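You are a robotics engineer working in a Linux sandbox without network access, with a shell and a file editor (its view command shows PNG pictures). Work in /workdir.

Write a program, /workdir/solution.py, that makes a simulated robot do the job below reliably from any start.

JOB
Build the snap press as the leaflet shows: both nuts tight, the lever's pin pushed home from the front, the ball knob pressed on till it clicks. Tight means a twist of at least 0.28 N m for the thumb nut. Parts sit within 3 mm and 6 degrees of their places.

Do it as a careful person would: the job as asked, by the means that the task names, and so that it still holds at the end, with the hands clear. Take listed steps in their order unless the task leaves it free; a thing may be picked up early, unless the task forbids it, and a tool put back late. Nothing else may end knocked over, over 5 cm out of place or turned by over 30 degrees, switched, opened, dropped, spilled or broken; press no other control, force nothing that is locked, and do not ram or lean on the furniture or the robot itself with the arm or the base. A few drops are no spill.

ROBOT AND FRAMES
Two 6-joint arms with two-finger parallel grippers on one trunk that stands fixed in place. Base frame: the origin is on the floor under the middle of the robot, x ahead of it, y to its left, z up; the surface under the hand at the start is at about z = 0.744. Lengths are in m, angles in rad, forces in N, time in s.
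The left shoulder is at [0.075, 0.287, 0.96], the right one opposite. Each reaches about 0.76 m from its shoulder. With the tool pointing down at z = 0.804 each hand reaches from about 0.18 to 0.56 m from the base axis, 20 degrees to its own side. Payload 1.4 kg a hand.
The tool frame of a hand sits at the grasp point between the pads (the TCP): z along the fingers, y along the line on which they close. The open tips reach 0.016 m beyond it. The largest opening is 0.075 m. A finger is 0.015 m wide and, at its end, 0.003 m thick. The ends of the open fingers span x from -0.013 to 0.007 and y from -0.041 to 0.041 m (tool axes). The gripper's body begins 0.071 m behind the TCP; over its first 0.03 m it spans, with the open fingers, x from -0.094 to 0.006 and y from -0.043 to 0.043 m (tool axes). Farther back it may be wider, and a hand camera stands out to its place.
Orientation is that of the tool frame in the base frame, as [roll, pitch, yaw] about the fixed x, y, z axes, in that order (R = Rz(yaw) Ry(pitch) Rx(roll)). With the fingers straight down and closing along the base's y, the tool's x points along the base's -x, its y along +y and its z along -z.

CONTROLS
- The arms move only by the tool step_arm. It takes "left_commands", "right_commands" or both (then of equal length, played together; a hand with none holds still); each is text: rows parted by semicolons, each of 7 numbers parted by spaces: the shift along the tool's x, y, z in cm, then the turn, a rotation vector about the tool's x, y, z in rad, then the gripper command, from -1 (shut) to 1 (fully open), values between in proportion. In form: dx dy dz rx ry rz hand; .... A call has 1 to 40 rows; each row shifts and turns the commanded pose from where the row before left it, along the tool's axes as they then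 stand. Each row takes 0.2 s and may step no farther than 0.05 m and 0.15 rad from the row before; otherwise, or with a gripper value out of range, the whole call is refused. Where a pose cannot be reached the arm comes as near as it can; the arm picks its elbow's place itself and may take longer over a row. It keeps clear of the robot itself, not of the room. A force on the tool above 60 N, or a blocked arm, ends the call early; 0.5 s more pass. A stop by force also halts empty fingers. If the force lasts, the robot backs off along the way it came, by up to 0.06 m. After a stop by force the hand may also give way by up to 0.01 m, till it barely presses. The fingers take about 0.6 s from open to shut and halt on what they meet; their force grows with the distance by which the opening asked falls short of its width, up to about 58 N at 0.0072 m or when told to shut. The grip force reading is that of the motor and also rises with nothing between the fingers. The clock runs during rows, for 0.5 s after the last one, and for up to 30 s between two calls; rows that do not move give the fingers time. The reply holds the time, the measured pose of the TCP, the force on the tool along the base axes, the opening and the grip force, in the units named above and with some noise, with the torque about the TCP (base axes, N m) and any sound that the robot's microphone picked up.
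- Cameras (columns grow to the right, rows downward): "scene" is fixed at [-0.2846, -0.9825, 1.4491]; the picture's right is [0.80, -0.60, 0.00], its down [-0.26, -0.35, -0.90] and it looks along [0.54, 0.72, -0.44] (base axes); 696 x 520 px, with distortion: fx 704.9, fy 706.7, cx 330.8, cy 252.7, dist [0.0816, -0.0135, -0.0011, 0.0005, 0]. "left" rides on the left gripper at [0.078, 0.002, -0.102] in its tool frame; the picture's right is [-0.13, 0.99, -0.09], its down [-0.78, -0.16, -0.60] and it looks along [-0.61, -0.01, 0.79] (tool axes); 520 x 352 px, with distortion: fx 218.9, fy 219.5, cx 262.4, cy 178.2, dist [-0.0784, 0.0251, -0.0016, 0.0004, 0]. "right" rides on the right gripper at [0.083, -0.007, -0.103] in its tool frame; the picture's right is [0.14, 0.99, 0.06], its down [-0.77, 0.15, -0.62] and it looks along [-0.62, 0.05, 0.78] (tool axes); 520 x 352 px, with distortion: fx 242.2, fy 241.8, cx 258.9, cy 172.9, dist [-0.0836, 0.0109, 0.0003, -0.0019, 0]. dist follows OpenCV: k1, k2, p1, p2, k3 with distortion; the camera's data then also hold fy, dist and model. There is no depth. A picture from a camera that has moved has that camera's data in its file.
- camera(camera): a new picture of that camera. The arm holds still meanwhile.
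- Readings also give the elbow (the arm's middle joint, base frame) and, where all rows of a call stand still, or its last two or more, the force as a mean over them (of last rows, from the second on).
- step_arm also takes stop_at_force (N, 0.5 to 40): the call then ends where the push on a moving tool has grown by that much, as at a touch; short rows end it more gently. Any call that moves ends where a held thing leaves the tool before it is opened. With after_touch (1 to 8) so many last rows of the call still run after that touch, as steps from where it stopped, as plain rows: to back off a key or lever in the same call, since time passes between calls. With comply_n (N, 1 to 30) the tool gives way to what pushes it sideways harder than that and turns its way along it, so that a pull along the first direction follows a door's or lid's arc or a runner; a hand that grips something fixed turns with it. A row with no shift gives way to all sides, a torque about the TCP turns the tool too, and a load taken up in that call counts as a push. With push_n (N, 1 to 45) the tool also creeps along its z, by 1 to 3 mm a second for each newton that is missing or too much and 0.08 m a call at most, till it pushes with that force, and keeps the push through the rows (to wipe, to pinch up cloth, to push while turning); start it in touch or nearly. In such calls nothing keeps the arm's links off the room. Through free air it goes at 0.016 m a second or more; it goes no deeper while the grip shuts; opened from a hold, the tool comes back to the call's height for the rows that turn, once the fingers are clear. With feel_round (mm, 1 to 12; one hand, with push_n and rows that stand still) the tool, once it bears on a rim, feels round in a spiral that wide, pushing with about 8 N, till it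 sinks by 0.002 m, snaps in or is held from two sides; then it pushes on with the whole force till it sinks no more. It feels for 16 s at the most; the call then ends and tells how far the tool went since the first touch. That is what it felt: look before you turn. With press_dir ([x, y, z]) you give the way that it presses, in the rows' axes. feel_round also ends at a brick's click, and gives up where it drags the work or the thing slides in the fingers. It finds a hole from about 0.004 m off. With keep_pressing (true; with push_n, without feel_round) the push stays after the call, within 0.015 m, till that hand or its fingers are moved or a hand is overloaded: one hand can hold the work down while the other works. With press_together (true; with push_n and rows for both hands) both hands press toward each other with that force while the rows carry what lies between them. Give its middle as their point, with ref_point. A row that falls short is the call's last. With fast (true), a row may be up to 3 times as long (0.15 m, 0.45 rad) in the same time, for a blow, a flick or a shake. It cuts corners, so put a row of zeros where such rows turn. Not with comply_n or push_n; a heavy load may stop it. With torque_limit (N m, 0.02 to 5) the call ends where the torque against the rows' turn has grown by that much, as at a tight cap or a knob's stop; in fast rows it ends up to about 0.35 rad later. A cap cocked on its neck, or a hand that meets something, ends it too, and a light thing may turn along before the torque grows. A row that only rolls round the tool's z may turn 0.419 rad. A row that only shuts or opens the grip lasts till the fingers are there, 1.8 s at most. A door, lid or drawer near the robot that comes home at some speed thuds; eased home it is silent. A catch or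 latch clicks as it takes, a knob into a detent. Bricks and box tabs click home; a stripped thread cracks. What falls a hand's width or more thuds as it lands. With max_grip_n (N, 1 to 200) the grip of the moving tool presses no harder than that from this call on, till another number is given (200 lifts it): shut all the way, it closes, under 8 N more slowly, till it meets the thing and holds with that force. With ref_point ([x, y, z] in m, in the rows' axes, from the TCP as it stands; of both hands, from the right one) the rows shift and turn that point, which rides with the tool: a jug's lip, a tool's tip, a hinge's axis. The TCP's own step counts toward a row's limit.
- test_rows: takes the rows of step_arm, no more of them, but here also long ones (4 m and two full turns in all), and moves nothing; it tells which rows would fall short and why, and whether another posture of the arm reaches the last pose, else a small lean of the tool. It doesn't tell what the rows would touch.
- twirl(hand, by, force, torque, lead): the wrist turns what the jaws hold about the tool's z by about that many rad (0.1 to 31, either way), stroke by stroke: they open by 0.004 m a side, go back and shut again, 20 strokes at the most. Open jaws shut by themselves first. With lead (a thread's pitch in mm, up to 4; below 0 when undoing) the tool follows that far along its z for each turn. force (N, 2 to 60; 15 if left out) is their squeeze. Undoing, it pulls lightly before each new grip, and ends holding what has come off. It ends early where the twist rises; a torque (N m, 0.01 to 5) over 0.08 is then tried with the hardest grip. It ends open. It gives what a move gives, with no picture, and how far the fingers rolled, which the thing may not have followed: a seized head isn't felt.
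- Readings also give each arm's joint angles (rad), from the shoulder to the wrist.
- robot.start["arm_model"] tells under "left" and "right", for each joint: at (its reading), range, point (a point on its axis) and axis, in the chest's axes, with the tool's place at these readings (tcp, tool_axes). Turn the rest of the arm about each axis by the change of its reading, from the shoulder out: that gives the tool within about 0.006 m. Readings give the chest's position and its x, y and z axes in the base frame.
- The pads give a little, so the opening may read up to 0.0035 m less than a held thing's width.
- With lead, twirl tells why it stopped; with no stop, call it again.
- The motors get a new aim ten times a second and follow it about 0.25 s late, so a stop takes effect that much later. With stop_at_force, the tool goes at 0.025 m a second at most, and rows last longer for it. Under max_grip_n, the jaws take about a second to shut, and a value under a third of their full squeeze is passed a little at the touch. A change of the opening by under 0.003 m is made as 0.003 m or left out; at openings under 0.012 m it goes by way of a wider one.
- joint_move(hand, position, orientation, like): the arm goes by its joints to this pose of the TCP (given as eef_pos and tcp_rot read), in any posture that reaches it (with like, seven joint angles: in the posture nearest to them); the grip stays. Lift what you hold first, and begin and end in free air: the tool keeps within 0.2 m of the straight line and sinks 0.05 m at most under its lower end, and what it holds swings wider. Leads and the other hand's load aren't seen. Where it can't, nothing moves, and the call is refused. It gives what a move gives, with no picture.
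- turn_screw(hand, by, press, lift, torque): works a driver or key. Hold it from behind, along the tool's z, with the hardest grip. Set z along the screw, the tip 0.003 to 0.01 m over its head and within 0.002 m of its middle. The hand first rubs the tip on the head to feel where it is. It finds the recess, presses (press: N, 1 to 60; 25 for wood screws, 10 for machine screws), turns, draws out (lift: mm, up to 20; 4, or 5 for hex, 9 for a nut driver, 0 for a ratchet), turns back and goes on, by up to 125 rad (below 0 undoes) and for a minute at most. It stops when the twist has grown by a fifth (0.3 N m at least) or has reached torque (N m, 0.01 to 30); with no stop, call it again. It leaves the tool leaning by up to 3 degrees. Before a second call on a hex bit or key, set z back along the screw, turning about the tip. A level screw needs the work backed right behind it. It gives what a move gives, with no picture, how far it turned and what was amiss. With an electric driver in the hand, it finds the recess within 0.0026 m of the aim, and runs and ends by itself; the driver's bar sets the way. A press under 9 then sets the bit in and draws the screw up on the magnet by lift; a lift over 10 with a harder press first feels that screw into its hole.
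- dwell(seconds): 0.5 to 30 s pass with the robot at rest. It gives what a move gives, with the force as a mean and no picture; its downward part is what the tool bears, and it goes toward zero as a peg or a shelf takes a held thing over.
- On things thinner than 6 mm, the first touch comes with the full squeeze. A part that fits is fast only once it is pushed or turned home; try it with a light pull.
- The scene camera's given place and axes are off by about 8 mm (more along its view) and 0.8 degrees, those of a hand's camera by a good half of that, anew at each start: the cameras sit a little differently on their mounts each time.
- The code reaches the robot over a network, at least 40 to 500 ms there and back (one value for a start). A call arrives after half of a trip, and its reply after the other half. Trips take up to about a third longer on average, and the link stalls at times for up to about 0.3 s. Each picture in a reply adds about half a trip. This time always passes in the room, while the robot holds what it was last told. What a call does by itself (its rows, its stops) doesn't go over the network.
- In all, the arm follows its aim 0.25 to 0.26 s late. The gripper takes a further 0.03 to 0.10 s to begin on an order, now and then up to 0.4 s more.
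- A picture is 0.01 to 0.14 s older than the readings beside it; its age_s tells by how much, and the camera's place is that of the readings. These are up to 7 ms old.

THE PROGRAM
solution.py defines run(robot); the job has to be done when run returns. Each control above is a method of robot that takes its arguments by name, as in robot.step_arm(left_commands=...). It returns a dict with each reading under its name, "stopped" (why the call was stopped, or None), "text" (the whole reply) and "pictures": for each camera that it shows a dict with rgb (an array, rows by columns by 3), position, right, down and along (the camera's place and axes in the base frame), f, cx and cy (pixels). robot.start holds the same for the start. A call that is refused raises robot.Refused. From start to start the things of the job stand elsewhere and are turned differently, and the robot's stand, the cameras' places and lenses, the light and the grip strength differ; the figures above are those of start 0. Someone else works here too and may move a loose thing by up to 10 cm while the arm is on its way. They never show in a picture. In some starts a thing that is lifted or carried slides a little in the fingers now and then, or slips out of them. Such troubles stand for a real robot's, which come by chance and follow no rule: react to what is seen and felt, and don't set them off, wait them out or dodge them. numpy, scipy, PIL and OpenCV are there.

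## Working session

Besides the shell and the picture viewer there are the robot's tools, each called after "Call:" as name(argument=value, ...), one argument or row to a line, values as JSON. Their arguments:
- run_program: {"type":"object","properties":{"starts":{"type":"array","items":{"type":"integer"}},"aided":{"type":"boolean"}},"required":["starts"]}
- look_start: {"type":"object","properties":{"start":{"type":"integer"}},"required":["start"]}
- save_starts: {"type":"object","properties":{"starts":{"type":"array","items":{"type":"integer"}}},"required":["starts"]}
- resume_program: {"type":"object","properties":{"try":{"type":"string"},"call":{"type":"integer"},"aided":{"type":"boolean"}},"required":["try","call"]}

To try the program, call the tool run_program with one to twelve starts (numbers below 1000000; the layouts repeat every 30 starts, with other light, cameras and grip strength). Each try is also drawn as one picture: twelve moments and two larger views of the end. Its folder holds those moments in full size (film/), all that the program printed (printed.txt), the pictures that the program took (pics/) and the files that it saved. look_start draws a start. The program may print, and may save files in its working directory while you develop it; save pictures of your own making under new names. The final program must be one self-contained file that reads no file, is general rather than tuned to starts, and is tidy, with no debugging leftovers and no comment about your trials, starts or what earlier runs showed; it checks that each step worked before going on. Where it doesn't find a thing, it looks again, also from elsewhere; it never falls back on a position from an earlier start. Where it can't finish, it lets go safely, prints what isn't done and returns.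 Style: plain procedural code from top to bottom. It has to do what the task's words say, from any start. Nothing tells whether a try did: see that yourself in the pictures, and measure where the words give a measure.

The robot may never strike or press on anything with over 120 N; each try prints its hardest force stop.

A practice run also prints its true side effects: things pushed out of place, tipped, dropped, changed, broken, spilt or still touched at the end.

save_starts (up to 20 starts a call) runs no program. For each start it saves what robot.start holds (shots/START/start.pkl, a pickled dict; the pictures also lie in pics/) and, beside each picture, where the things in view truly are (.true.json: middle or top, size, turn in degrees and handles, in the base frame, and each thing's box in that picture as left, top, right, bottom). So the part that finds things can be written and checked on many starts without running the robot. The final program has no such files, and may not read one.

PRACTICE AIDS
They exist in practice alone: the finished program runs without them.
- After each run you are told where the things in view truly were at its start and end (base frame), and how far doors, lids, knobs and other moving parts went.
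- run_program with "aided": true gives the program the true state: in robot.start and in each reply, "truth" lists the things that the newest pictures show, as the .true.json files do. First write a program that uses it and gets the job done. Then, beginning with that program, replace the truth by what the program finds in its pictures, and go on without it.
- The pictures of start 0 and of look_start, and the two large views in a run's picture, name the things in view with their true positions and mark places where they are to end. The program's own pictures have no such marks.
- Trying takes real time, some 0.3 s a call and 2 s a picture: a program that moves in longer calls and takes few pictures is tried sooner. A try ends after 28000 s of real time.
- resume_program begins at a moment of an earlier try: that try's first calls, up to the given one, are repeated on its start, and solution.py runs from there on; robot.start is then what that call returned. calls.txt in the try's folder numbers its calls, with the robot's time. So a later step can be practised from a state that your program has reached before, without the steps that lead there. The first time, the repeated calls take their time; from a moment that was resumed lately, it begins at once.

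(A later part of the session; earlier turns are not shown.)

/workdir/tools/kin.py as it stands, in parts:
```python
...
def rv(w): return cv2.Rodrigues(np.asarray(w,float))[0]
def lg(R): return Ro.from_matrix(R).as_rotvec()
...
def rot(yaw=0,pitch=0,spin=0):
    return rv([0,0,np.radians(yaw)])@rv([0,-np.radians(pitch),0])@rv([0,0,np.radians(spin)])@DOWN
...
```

```bash
cd /workdir; cat > tools/dev.py <<'E'
import numpy as np, pickle, time
from kin import *
class Dev:
    def __init__(s,robot):
        s.robot=robot; s.last=robot.start; s.LOG=[]; s.shots=[]
        s.model=robot.start.get('arm_model') or pickle.load(open('/workdir/shots/0/start.pkl','rb'))['arm_model']
        s.g={h:(1 if robot.start[h+'_width']>0.07 else -1) for h in ('left','right')}
        s.truth=robot.start.get('truth')
    def pose(s,h):
        r=s.last
        return np.array(r[h+'_eef_pos']),Ro.from_euler('xyz',r[h+'_tcp_rot']).as_matrix()
    def q(s,h): return np.array(s.last[h+'_joint angles'])[J]
    def rows(s,p,R,p1,R1,g,dp=0.03,da=0.12):
        w=lg(R.T@R1)
        n=int(max(1,np.ceil(np.linalg.norm(p1-p)/dp),np.ceil(np.linalg.norm(w)/da)))
        return [(*((R@rv(w*i/n)).T@(p1-p)/n*100),*(w/n),g) for i in range(n)]
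    def step(s,h,rows,**kw):
        r=s.robot.step_arm(**{h+'_commands':';'.join(' '.join('%.5f'%v for v in x) for x in rows)},**kw)
        s.last=r; s.LOG.append(r)
        ex=[l for l in r['text'].split('\n') if not l.startswith(('left_','right_','chest','time')) and 'joints allow' not in l]
        if ex: print('  !',ex)
        return r
    def go(s,h,p,R=None,g=None,dp=0.03,da=0.12,**kw):
        p=np.array(p,float)
        if g is not None: s.g[h]=g
        p0,R0=s.pose(h)
        if R is None: R=R0
        r=s.step(h,s.rows(p0,R0,p,R,s.g[h],dp,da),**kw)
        q,Q=s.pose(h)
        print(h,p,'err',np.round((q-p)*1000,1),np.round(np.degrees(lg(Q@R.T)),2),'F',r[h+'_ft_force'],'w',r[h+'_width'],r['time'])
        return r
    def grip(s,h,g,**kw):
        s.g[h]=g
        r=s.step(h,[(0,0,0,0,0,0,g)]*2,**kw); print('grip',r[h+'_width'],r[h+'_grip_force']); return r
    def cam(s,h):
        r=s.robot.camera(camera=h)
        p=dict(r['pictures'][h]); p['name']=h; p['truth']=r.get('truth'); p['state']={k:v for k,v in s.last.items() if k not in('pictures','text','truth')}
        s.shots.append(p); return p
    def save(s):
        pickle.dump(s.shots,open('shots.pkl','wb')); pickle.dump([{k:v for k,v in r.items() if k!='pictures'} for r in s.LOG],open('log.pkl','wb'))
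def azim(h,p): return np.degrees(np.arctan2(p[1]-(0.3 if h=='left' else -0.3),p[0]-0.06))
E
cat > tools/show.py <<'E'
import pickle,sys,numpy as np,cv2,glob
# show.py run scale cols idx...
run=glob.glob('/workdir/runs/%03d_*'%int(sys.argv[1]))[0]; k=float(sys.argv[2]); n=int(sys.argv[3])
S=pickle.load(open(run+'/shots.pkl','rb')); I=[int(x) for x in sys.argv[4:]] or range(len(S))
ims=[]
for i in I:
    im=S[i]['rgb'][:,:,::-1]
    im=im[::-1,::-1] if S[i]['name']!='scene' else im
    im=cv2.resize(im,(int(520*k),int(352*k)),interpolation=cv2.INTER_CUBIC)
    cv2.putText(im,str(i),(5,25),0,0.8,(0,255,255),2); ims.append(im)
while len(ims)%n: ims.append(ims[0]*0)
cv2.imwrite('/workdir/view/a.png',np.vstack([np.hstack(ims[i:i+n]) for i in range(0,len(ims),n)]))
E
cat > solution.py <<'E'
import sys; sys.path.insert(0,'/workdir/tools')
from dev import *
def run(robot):
    D=Dev(robot)
    D.go('left',[0.3,0.4,1.0],rot())
    D.go('right',[0.42,-0.05,0.98],rot(0,55)); D.cam('right')
    for z in (0.98,0.92,0.88):
        for y in (-0.1,-0.03,0.04,0.11):
            D.go('right',[0.60+(z-0.86)*0.45,y,z+0.03],rot(0,50 if z>0.9 else 35)); D.cam('right')
    D.go('right',[0.45,0,1.0],rot(0,45))
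    D.save()
E
```

```text
(no output)
```

Call:
run_program(
  starts=[2],
  aided=true,
)

```text
start 2: the program ran to its end; ended at 33 s after 28 calls; force stops 0; side effects: none; picture: runs/005_start2/film.png
truly, at the start (base frame, m): die table middle [0.451, 0.172, 0.752], turned -159.0 degrees; edge fence middle [0.556, -0.412, 0.759], turned -179.0 degrees; lower die middle [0.55, -0.139, 0.78], turned -171.0 degrees; return spring middle [0.434, -0.124, 0.794], turned -70.0 degrees; return spring middle [0.472, -0.229, 0.794], turned -70.0 degrees; guide bar middle [0.388, 0.337, 0.769], turned -89.0 degrees; ram middle [0.583, -0.25, 0.799], turned -10.0 degrees; press head middle [0.614, 0.387, 0.774], turned -74.0 degrees; press lever middle [0.46, 0.355, 0.772], turned -89.0 degrees; pivot pin middle [0.567, -0.195, 0.775], turned -4.0 degrees; thumb nut middle [0.453, -0.176, 0.776], turned 80.0 degrees; thumb nut middle [0.491, -0.281, 0.776], turned 68.0 degrees; ball knob middle [0.381, -0.209, 0.761], turned -163.0 degrees; peg board middle [0.462, -0.202, 0.76], turned -70.0 degrees; pin rack middle [0.567, -0.195, 0.763], turned -74.0 degrees; parts board middle [0.468, 0.339, 0.754], turned -89.0 degrees
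truly, at the end (base frame, m): die table middle [0.451, 0.172, 0.752], turned -159.0 degrees; edge fence middle [0.556, -0.412, 0.759], turned -179.0 degrees; lower die middle [0.55, -0.139, 0.78], turned -171.0 degrees; return spring middle [0.434, -0.124, 0.794], turned -70.0 degrees; return spring middle [0.472, -0.229, 0.794], turned -70.0 degrees; guide bar middle [0.388, 0.337, 0.769], turned -89.0 degrees; ram middle [0.583, -0.25, 0.799], turned -10.0 degrees; press head middle [0.614, 0.387, 0.774], turned -74.0 degrees; press lever middle [0.46, 0.355, 0.772], turned -89.0 degrees; pivot pin middle [0.567, -0.195, 0.775], turned -4.0 degrees; thumb nut middle [0.453, -0.176, 0.776], turned 80.0 degrees; thumb nut middle [0.491, -0.281, 0.776], turned 68.0 degrees; ball knob middle [0.381, -0.209, 0.761], turned -163.0 degrees; parts board middle [0.468, 0.339, 0.754], turned -89.0 degrees; leaflet middle [0.72, 0.04, 0.878], turned -90.0 degrees; peg board middle [0.462, -0.202, 0.76], turned -70.0 degrees
075 5.7
right [ 0.654 -0.1    1.01 ] err [-0.4  2.   1.8] [-0.06 -0.88  0.02] F [-1.4, -0.6, 0.0] w 0.075 9.2
  ! ['right hand out of reach, approached as far as the arm can: row 1 (row 1: the arm is stretched; short by 0.023 m and 0.0 rad)']
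right [ 0.654 -0.03   1.01 ] err [ -0.1 -68.4   1.6] [-0.06 -0.88  0.02] F [-0.4, 0.5, -0.4] w 0.075 11.0
  ! ['right hand out of reach, approached as far as the arm can: row 1 (row 1: the arm is stretched; short by 0.025 m and 0.0 rad)']
right [0.654 0.04  1.01 ] err [  -0.8 -136.4    0.7] [-0.13 -0.82  0.16] F [-1.2, 1.0, -0.4] w 0.075 12.6
  ! ['right hand out of reach, approached as far as the arm can: row 1 (row 1: the arm is stretched; short by 0.025 m and 0.0 rad)']
right [0.654 0.11  1.01 ] err [  -1.8 -203.5   -0.6] [-0.2  -0.71  0.25] F [-0.8, -0.3, 0.0] w 0.075 14.3
right [ 0.627 -0.1    0.95 ] err [ -1.1   0.2 -10.7] [-0.47  1.01  0.06] F [3.3, 1.5, -1.0] w 0.075 16.5
right [ 0.627 -0.03   0.95 ] err [ 0.4  0.4 10. ] [ 0.39 -0.71  0.15] F [2.4, 0.6, 1.3] w 0.075 18.9
  ! ['right hand out of reach, approached as far as the arm can: row 2 (row 2: the arm is stretched; short by 0.017 m and 0.0 rad)']
right [0.627 0.04  0.95 ] err [ -1.9 -39.3   6.5] [ 0.39 -0.82  0.26] F [-1.1, 0.0, -1.2] w 0.075 20.8
  ! ['right hand out of reach, approached as far as the arm can: row 1 (row 1: the arm is stretched; short by 0.024 m and 0.0 rad)']
right [0.627 0.11  0.95 ] err [  -1.1 -106.6    4.8] [ 0.38 -0.82  0.09] F [-1.4, -1.0, -0.2] w 0.075 22.5
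right [ 0.609 -0.1    0.91 ] err [  0.2   1.7 -10.8] [-0.4   0.11 -0.77] F [1.9, 0.9, 0.9] w 0.075 24.8
  ! ["right hand out of reach, approached as far as the arm can: row 3 (row 3: the arm can't take that pose from this posture; short by 0.024 m and 0.0 rad)"]
right [ 0.609 -0.03   0.91 ] err [ -4.1 -24.1   5.1] [ 0.31 -0.01  0.54] F [-1.0, -0.8, 0.4] w 0.075 26.9
  ! ["right hand out of reach, approached as far as the arm can: row 1 (row 1: the arm can't take that pose from this posture; short by 0.021 m and 0.0 rad)"]
right [0.609 0.04  0.91 ] err [ -4.2 -93.    6. ] [ 0.4  -0.12  0.49] F [-0.2, 0.2, 0.8] w 0.075 28.6
  ! ["right hand out of reach, approached as far as the arm can: row 1 (row 1: the arm can't take that pose from this posture; short by 0.026 m and 0.0 rad)"]
right [0.609 0.11  0.91 ] err [  -4.5 -161.1    5.7] [ 0.4  -0.29  0.37] F [-1.0, -0.4, 0.8] w 0.075 30.2
right [0.45 0.   1.  ] err [ 2.4  3.7 -8.3] [-0.64  0.76  0.38] F [2.4, 0.9, -0.2] w 0.075 33.1
```

```bash
cd /workdir; python3 tools/show.py 5 2 2 0 4 8 12
```

```text
(no output)
```

View /workdir/view/a.png

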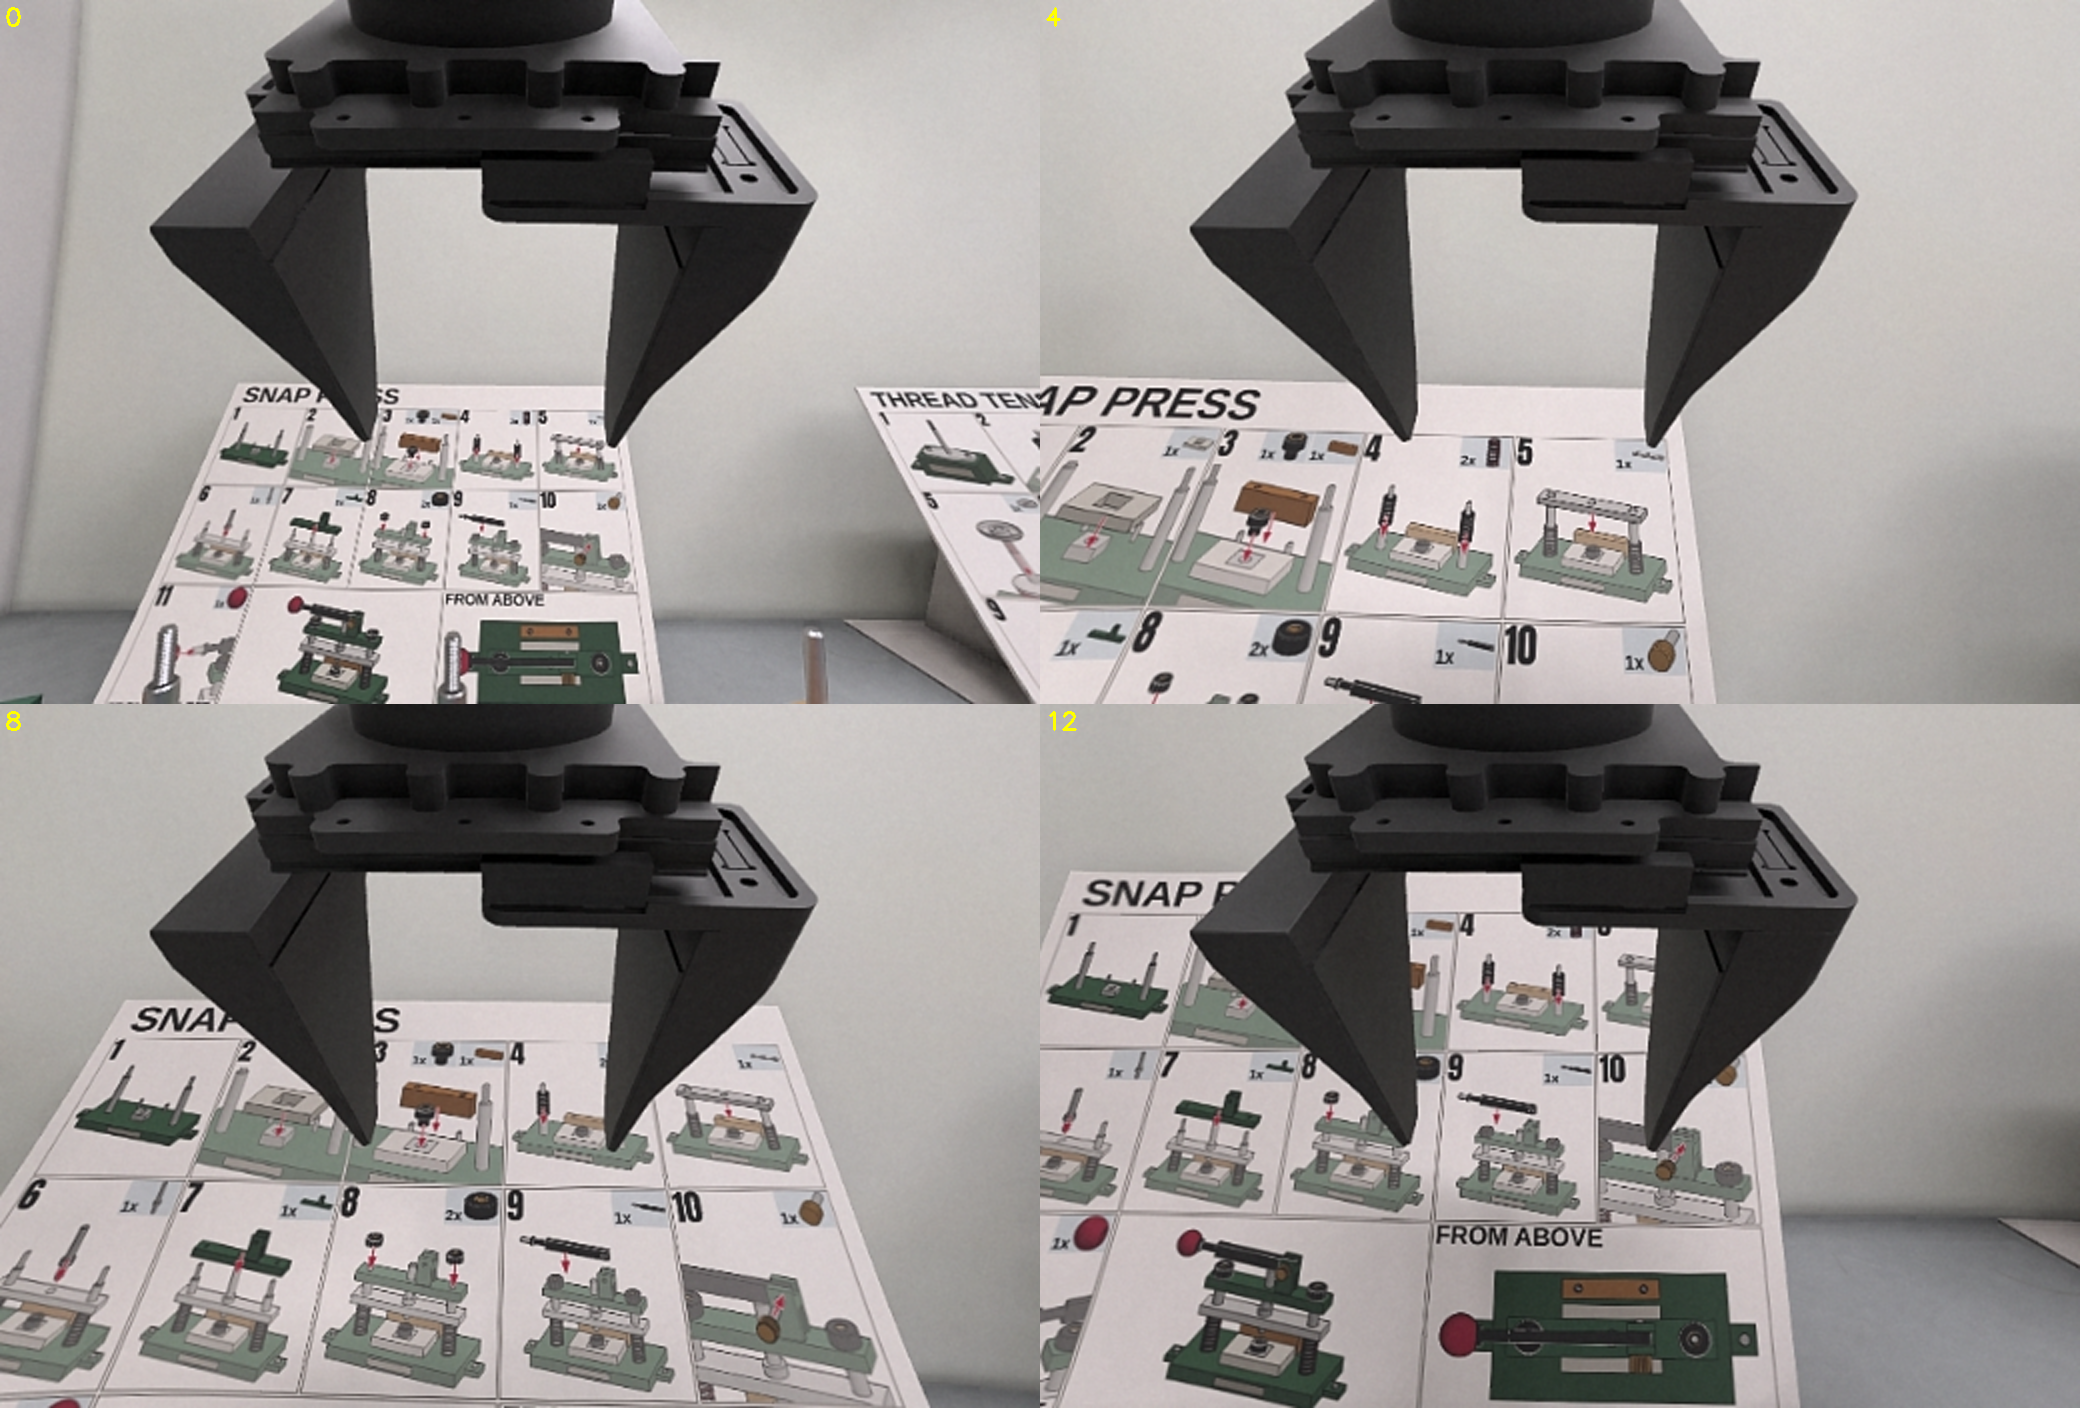

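```bash
cd /workdir; cat >> tools/dev.py <<'E'
def thing(D,name,i=0):
    return [t for t in D.truth if t['name']==name][i]
def reach(D,h,p,R):
    a=np.radians(azim(h,p))
    q,e=ik(D.model[h],np.array(p),R,np.array([a if h=='right' else -a,.6,1.2,1.,1.57,0]))
    return e<3e-4 and q[2]>0.4
def look(D,h,c,dyaw,pitch,dist,shot=True,side=0.02):
    c=np.array(c)
    for pt in range(pitch,80,5):
        R=rot(azim(h,c)+dyaw,pt); p=c-R[:,2]*dist-R[:,0]*side
        if reach(D,h,p,R): break
    else:
        print('no reach',c,dyaw,pitch); return
    D.go(h,p,R); 
    if shot: D.cam(h)
def up(D,h,z=0.93):
    p,R=D.pose(h); p=p.copy(); d=np.array([0.06,0.3 if h=='left' else -0.3,0])-p*[1,1,0]; p[2]=z
    while not reach(D,h,p,R): p+=d*0.02
    D.go(h,p,R)
E
cat > solution.py <<'E'
import sys; sys.path.insert(0,'/workdir/tools')
from dev import *
def run(robot):
    D=Dev(robot)
    D.go('left',[0.3,0.4,1.0],rot())
    B=[0.52,0.03,0.77]
    h='right'
    for dy,pt,d in ((0,10,0.16),(-35,20,0.15),(-35,45,0.12),(0,45,0.12),(20,35,0.16),(-55,40,0.13)):
        look(D,h,B,dy,pt,d)
    look(D,h,B,-33,30,0.06,side=0)
    look(D,h,[0.52,0.03,0.84],-33,50,0.06)
    for n in ('return spring','thumb nut','lower die','pivot pin','ram','edge fence','ball knob'):
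        up(D,h)
        c=thing(D,n)['centre']; d=0.08 if n=='ram' else 0.06 if n=='return spring' else 0.045
        look(D,h,c,0,0,0.13,False)
        for dy,pt in ((0,-10),(0,40)): look(D,h,c,dy,pt,d,side=0)
    up(D,h)
    D.go('right',[0.3,-0.4,1.0],rot())
    h='left'
    for dy,pt,d in ((0,10,0.16),(0,45,0.12),(-20,35,0.16)):
        look(D,h,B,dy,pt,d)
    for n in ('die table','guide bar','press lever','press head'):
        up(D,h)
        c=thing(D,n)['centre']; d=0.07
        look(D,h,c,0,0,0.13,False)
        for dy,pt in ((0,-20),(0,40),(40,30),(-40,30)): look(D,h,c,dy,pt,d,side=0)
    up(D,h)
    D.save()
E
```

```text
(no output)
```

Call:
run_program(
  starts=[2],
  aided=true,
)

```text
start 2: the program ran to its end; ended at 167 s after 108 calls; force stops 0; side effects: none; picture: runs/006_start2/film.png
truly, at the start (base frame, m): die table middle [0.451, 0.172, 0.752], turned -159.0 degrees; edge fence middle [0.556, -0.412, 0.759], turned -179.0 degrees; lower die middle [0.55, -0.139, 0.78], turned -171.0 degrees; return spring middle [0.434, -0.124, 0.794], turned -70.0 degrees; return spring middle [0.472, -0.229, 0.794], turned -70.0 degrees; guide bar middle [0.388, 0.337, 0.769], turned -89.0 degrees; ram middle [0.583, -0.25, 0.799], turned -10.0 degrees; press head middle [0.614, 0.387, 0.774], turned -74.0 degrees; press lever middle [0.46, 0.355, 0.772], turned -89.0 degrees; pivot pin middle [0.567, -0.195, 0.775], turned -4.0 degrees; thumb nut middle [0.453, -0.176, 0.776], turned 80.0 degrees; thumb nut middle [0.491, -0.281, 0.776], turned 68.0 degrees; ball knob middle [0.381, -0.209, 0.761], turned -163.0 degrees; peg board middle [0.462, -0.202, 0.76], turned -70.0 degrees; pin rack middle [0.567, -0.195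, 0.763], turned -74.0 degrees; parts board middle [0.468, 0.339, 0.754], turned -89.0 degrees
truly, at the end (base frame, m): die table middle [0.451, 0.172, 0.752], turned -159.0 degrees; edge fence middle [0.556, -0.412, 0.759], turned -179.0 degrees; lower die middle [0.55, -0.139, 0.78], turned -171.0 degrees; return spring middle [0.434, -0.124, 0.794], turned -70.0 degrees; return spring middle [0.472, -0.229, 0.794], turned -70.0 degrees; guide bar middle [0.388, 0.337, 0.769], turned -89.0 degrees; ram middle [0.582, -0.251, 0.799], turned -7.0 degrees; press head middle [0.614, 0.387, 0.774], turned -74.0 degrees; press lever middle [0.46, 0.355, 0.772], turned -89.0 degrees; pivot pin middle [0.567, -0.195, 0.775], turned -4.0 degrees; thumb nut middle [0.453, -0.176, 0.776], turned 80.0 degrees; thumb nut middle [0.491, -0.281, 0.776], turned 68.0 degrees; ball knob middle [0.381, -0.209, 0.761], turned -163.0 degrees; parts board middle [0.468, 0.339, 0.754], turned -89.0 degrees; cone spring middle [0.484, -0.526, 0.776], turned -117.0 degrees; tension disc middle [0.508, -0.478, 0.77], turned -117.0 degrees
 0.45  0.9  -0.02] F [-0.7, 0.5, -0.6] w 0.075 102.2
left [0.47   0.1658 0.882 ] err [ 0.4 -1.7  6.2] [-0.34 -0.19 -0.82] F [-2.7, 0.1, -0.5] w 0.075 104.5
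left [0.4626 0.1682 0.8209] err [ 1.8 -1.   1.7] [-0.65 -0.06  0.44] F [-1.1, 0.2, 1.7] w 0.075 106.0
left [0.4082 0.186  0.8056] err [-0.6  2.9 -7.2] [0.81 1.25 0.41] F [0.7, 0.4, -0.6] w 0.075 109.2
left [0.4185 0.159  0.8126] err [-0.9  1.2  3.4] [-0.01 -1.39 -0.26] F [-1.9, 1.0, 0.0] w 0.075 111.9
left [0.4325 0.2017 0.8126] err [ 0.8 -2.   0.5] [ 0.17 -0.1   0.15] F [0.4, 0.4, 0.3] w 0.075 115.8
left [0.4333 0.1997 0.93  ] err [-0.2  0.7 -7.9] [0.23 0.92 0.14] F [-1.0, 0.2, -0.5] w 0.075 118.0
left [0.4079 0.3392 0.899 ] err [ 1.  -1.6  7. ] [-0.53 -0.75 -0.73] F [-2.5, -0.3, 0.0] w 0.075 121.1
left [0.4118 0.3397 0.8348] err [1.  0.9 0.7] [ 0.11 -0.22  0.21] F [-2.3, -0.9, 0.6] w 0.075 122.8
left [0.3433 0.332  0.8226] err [ 0.4  1.2 -1.9] [0.13 1.   0.45] F [1.4, 0.4, -0.3] w 0.075 126.1
left [0.3639 0.3116 0.8296] err [-2.9  0.1  0.7] [-0.3  -0.44 -0.24] F [-1.1, 0.4, -0.4] w 0.075 128.9
left [0.3588 0.3564 0.8296] err [ 0.9 -1.8  0.1] [ 0.68 -0.2   0.17] F [-0.6, -1.4, 0.1] w 0.075 132.8
left [0.3597 0.3546 0.93  ] err [ 0.1  1.5 -4.4] [-0.18  0.81  0.01] F [-0.1, 0.8, -1.3] w 0.075 135.2
left [0.4798 0.3577 0.902 ] err [ 1.7  1.  10.9] [-0.11 -1.11 -0.23] F [-2.8, -0.4, -1.3] w 0.075 137.7
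left [0.472  0.3567 0.8409] err [-0.6  0.7 -1.4] [-0.21  0.05  0.49] F [-4.1, -0.9, 1.2] w 0.075 139.2
left [0.4154 0.3489 0.8256] err [ 0.5 -0.5 -4.4] [-0.02  0.99 -0.14] F [1.2, 0.4, -1.2] w 0.075 142.4
left [0.4365 0.3291 0.8326] err [-2.   0.4  2.4] [-0.06 -0.52 -0.09] F [-2.4, 1.4, -0.6] w 0.075 145.1
left [0.4304 0.3736 0.8326] err [ 0.5 -1.9  0.3] [0.34 0.03 0.21] F [-1.6, -0.3, -0.7] w 0.075 149.1
left [0.4309 0.3717 0.93  ] err [-1.1  0.4 -7.7] [-0.25  1.23  0.15] F [0.5, 0.0, -1.2] w 0.075 151.4
left [0.5886 0.383  0.903 ] err [ 3.   1.5 18.7] [ 0.19 -2.52 -0.43] F [0.7, 0.3, 0.7] w 0.075 153.8
left [0.5903 0.3833 0.8398] err [ 0.1 -1.8  2.2] [-0.22  0.14 -0.31] F [0.6, 0.0, 0.8] w 0.075 155.4
left [0.5695 0.38   0.8276] err [ -3.   -2.  -15.9] [-0.03  1.8   0.19] F [2.9, 0.4, -0.6] w 0.075 157.4
left [0.591  0.3606 0.8346] err [-0.2  1.4 10.5] [-0.12 -1.05 -0.01] F [-0.3, 0.1, -0.9] w 0.075 160.3
left [0.584  0.4051 0.8346] err [ 0.5 -1.5 -0. ] [0.68 0.3  0.35] F [-0.7, -0.5, -0.1] w 0.075 164.2
left [0.5845 0.4036 0.93  ] err [ 0.2  2.5 -7.1] [-0.23  0.61  0.06] F [-2.2, -1.8, 0.1] w 0.075 166.5
```

```bash
cd /workdir; python3 tools/show.py 6 1.3 3 0 1 2 3 4 5 6 7 22; cp view/a.png view/b.png; cat > tools/crop.py <<'E'
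import pickle,sys,numpy as np,cv2,glob
# crop.py run scale cols x0,y0,x1,y1 (upright picture) idx...
run=glob.glob('/workdir/runs/%03d_*'%int(sys.argv[1]))[0]; k=float(sys.argv[2]); n=int(sys.argv[3]); x0,y0,x1,y1=map(int,sys.argv[4].split(','))
S=pickle.load(open(run+'/shots.pkl','rb')); I=[int(x) for x in sys.argv[5:]] or range(len(S))
ims=[]
for i in I:
    im=S[i]['rgb'][:,:,::-1]
    im=im[::-1,::-1] if S[i]['name']!='scene' else im
    im=cv2.resize(im[y0:y1,x0:x1],None,fx=k,fy=k,interpolation=cv2.INTER_CUBIC)
    im=(255*(im/255.)**0.75).astype(np.uint8)
    cv2.putText(im,str(i),(5,25),0,0.8,(0,255,255),2); ims.append(im)
while len(ims)%n: ims.append(ims[0]*0)
cv2.imwrite('/workdir/view/a.png',np.vstack([np.hstack(ims[i:i+n]) for i in range(0,len(ims),n)]))
E
python3 tools/crop.py 6 2.4 5 180,160,340,330 8 9 10 11 12 13 14 15 16 17 18 19 20 21
```

```text
(no output)
```

View /workdir/view/b.png

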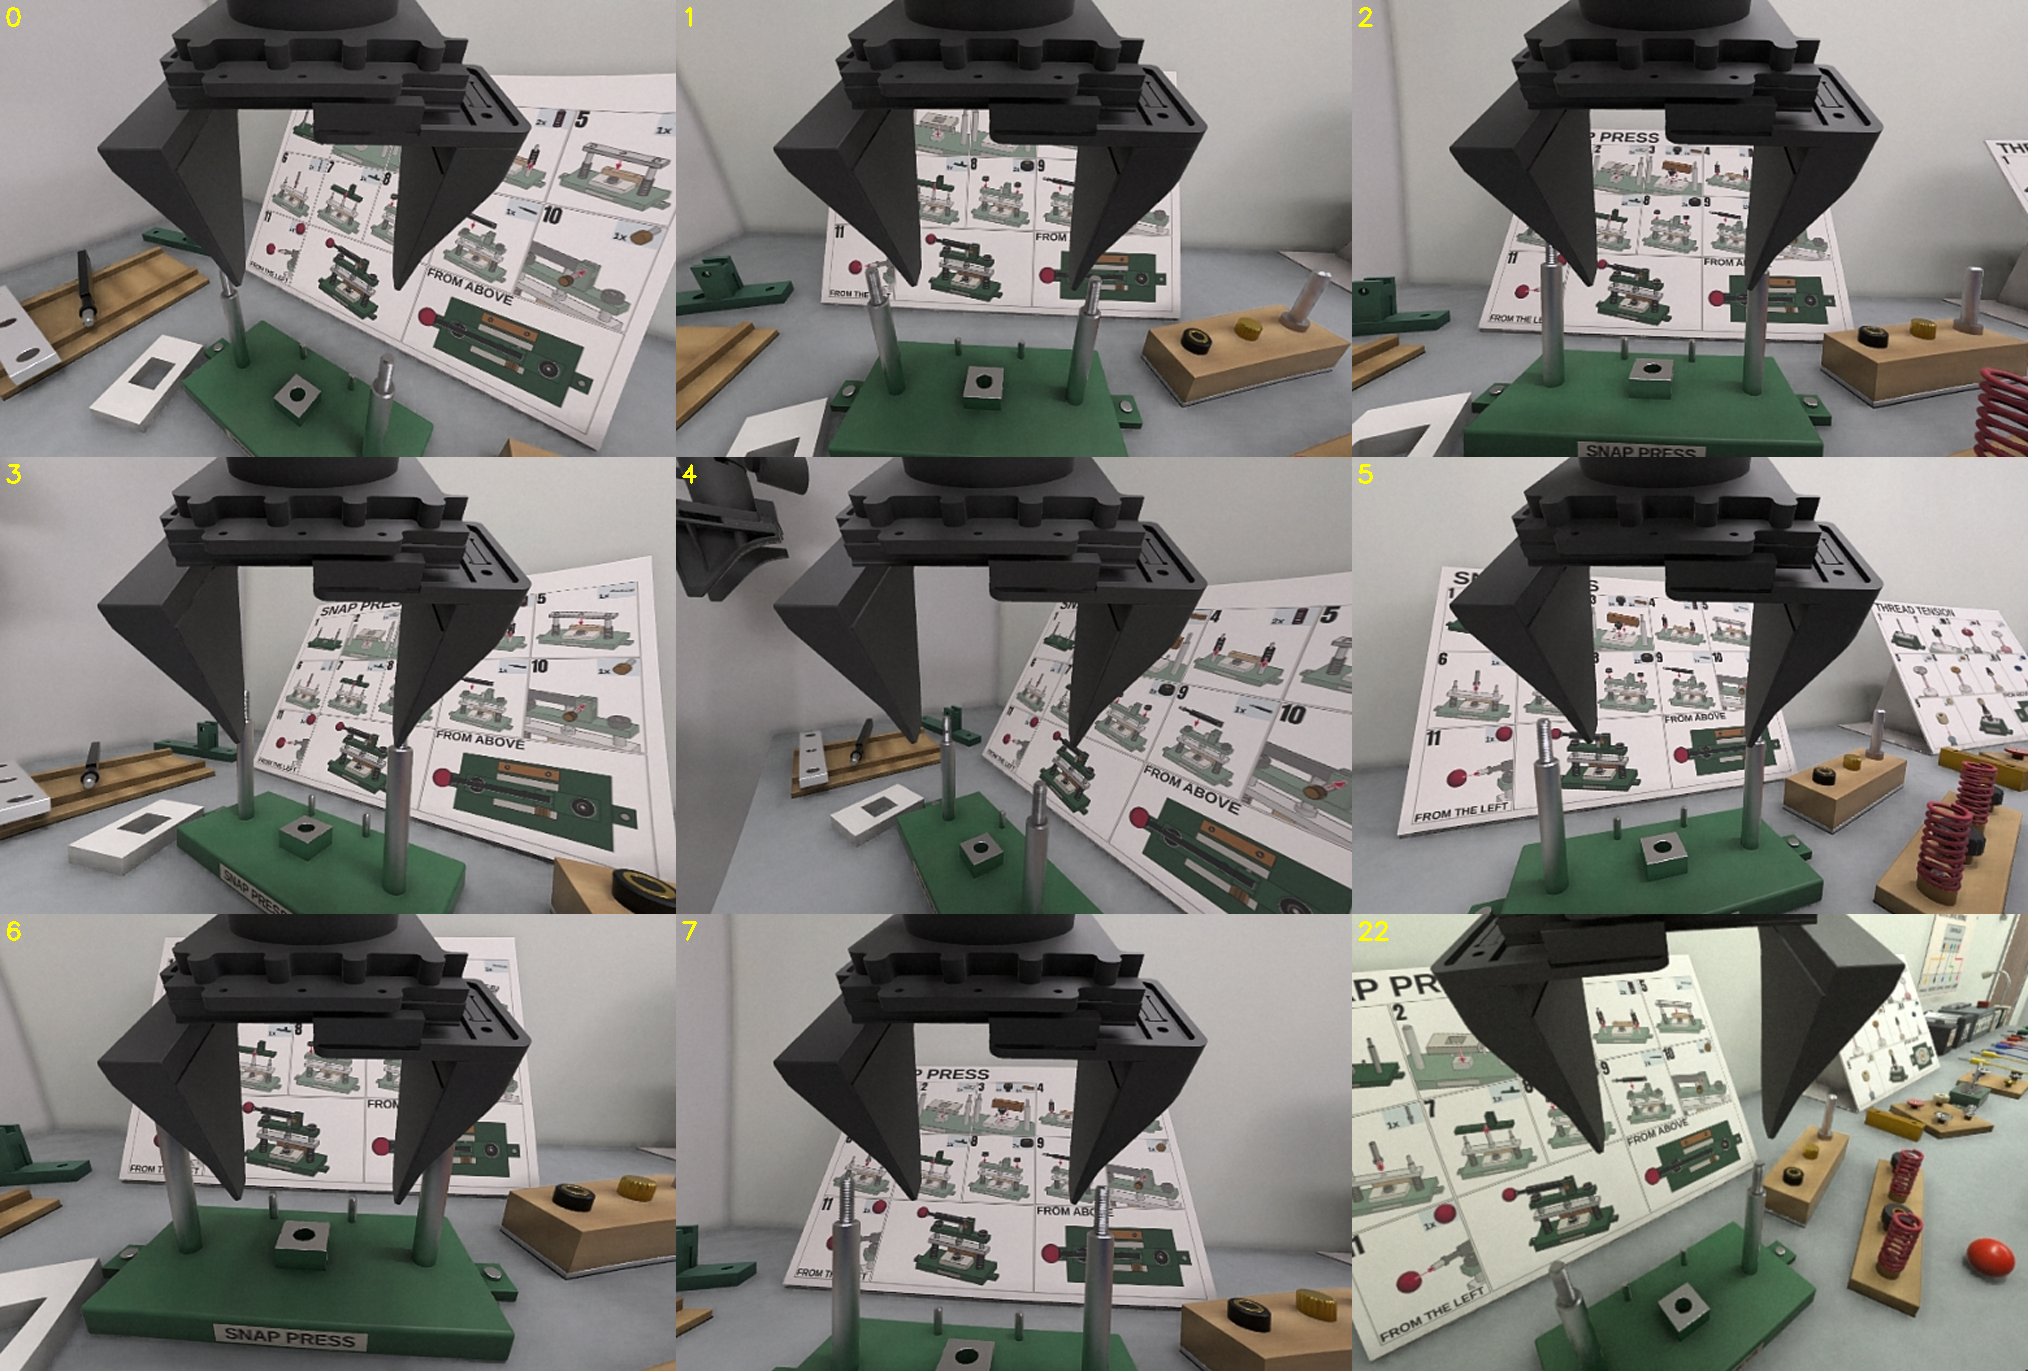

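View /workdir/view/a.png

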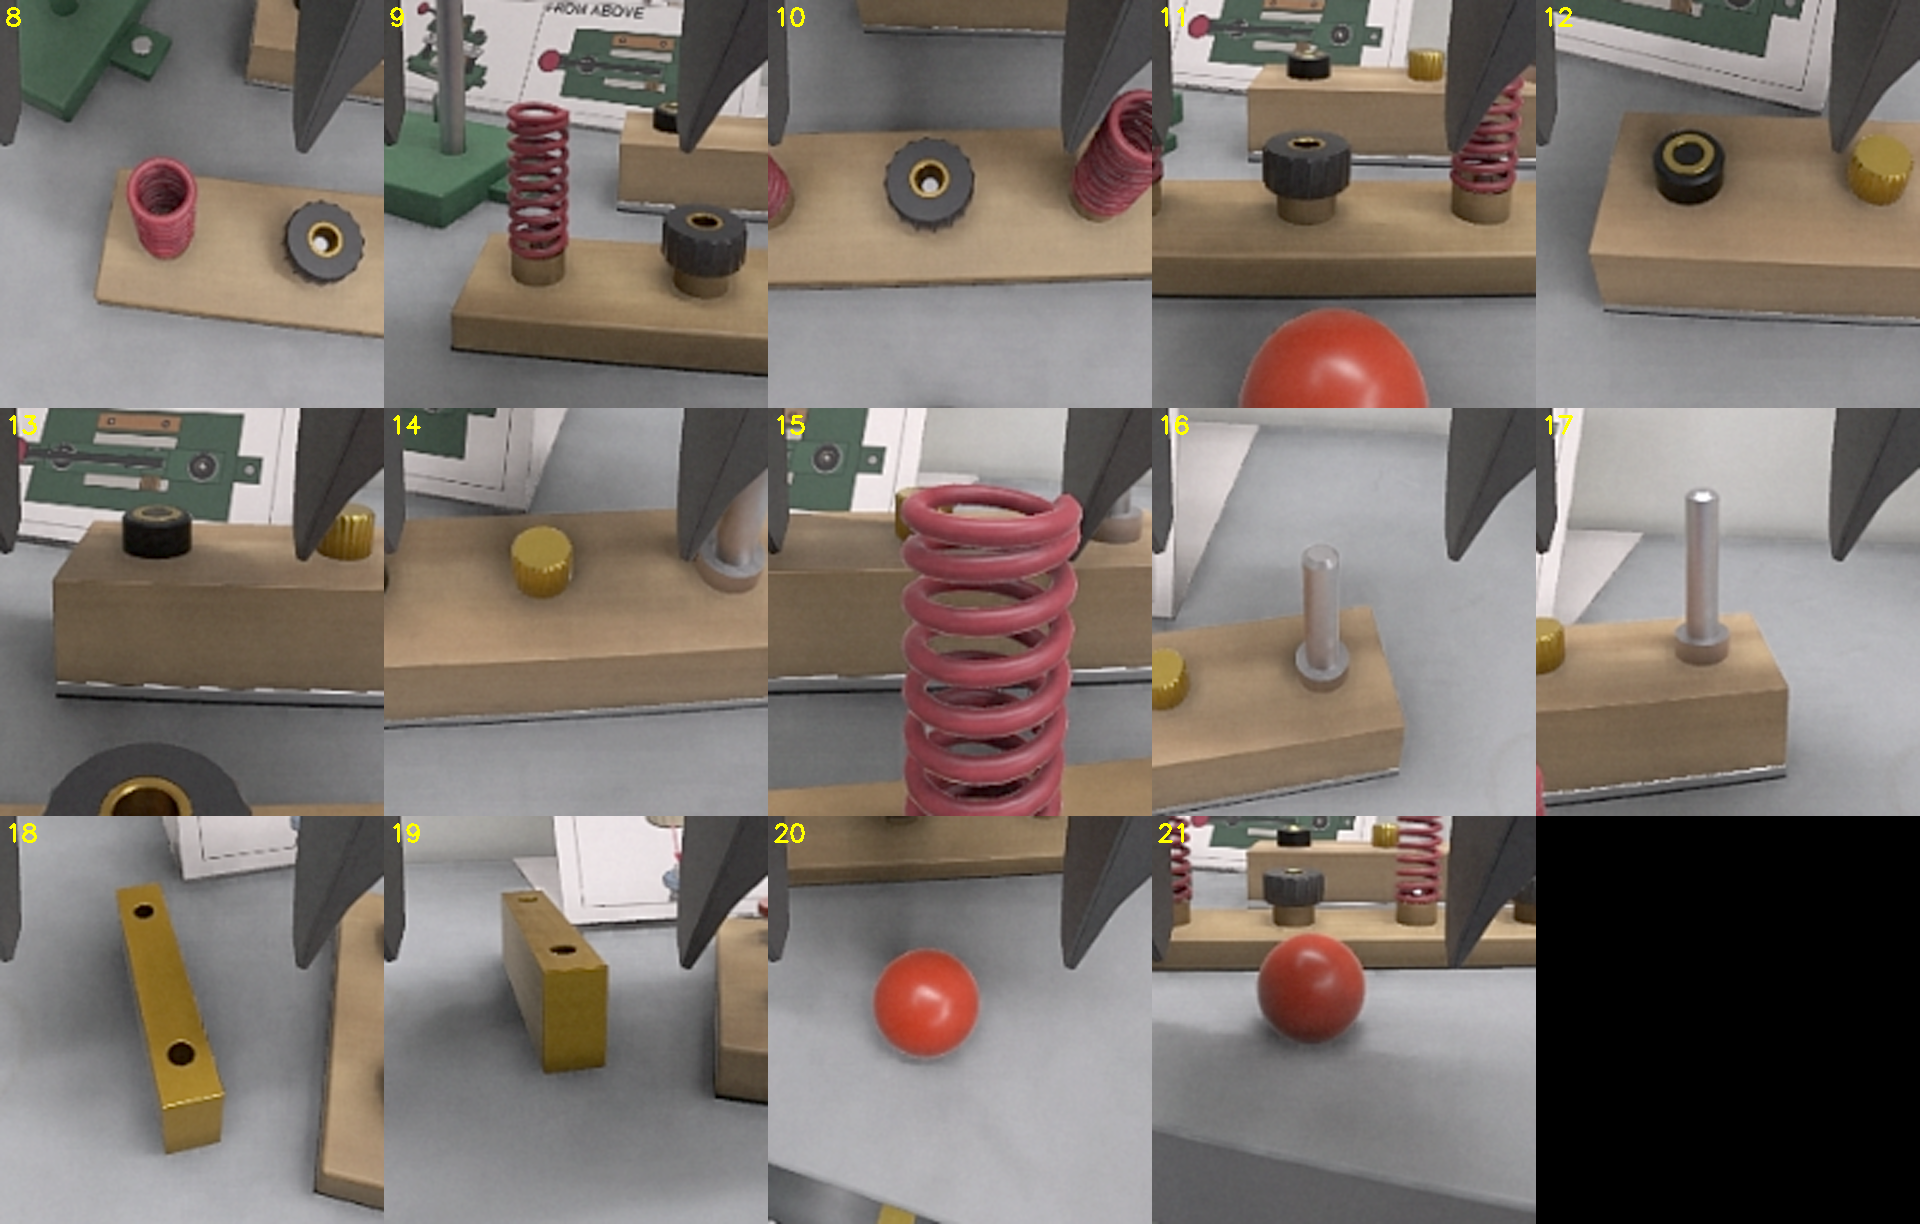

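```bash
cd /workdir; python3 tools/crop.py 6 2 3 90,130,430,340 25 26 29 30 31 33 34 35 36 37 39 40
```

```text
(no output)
```

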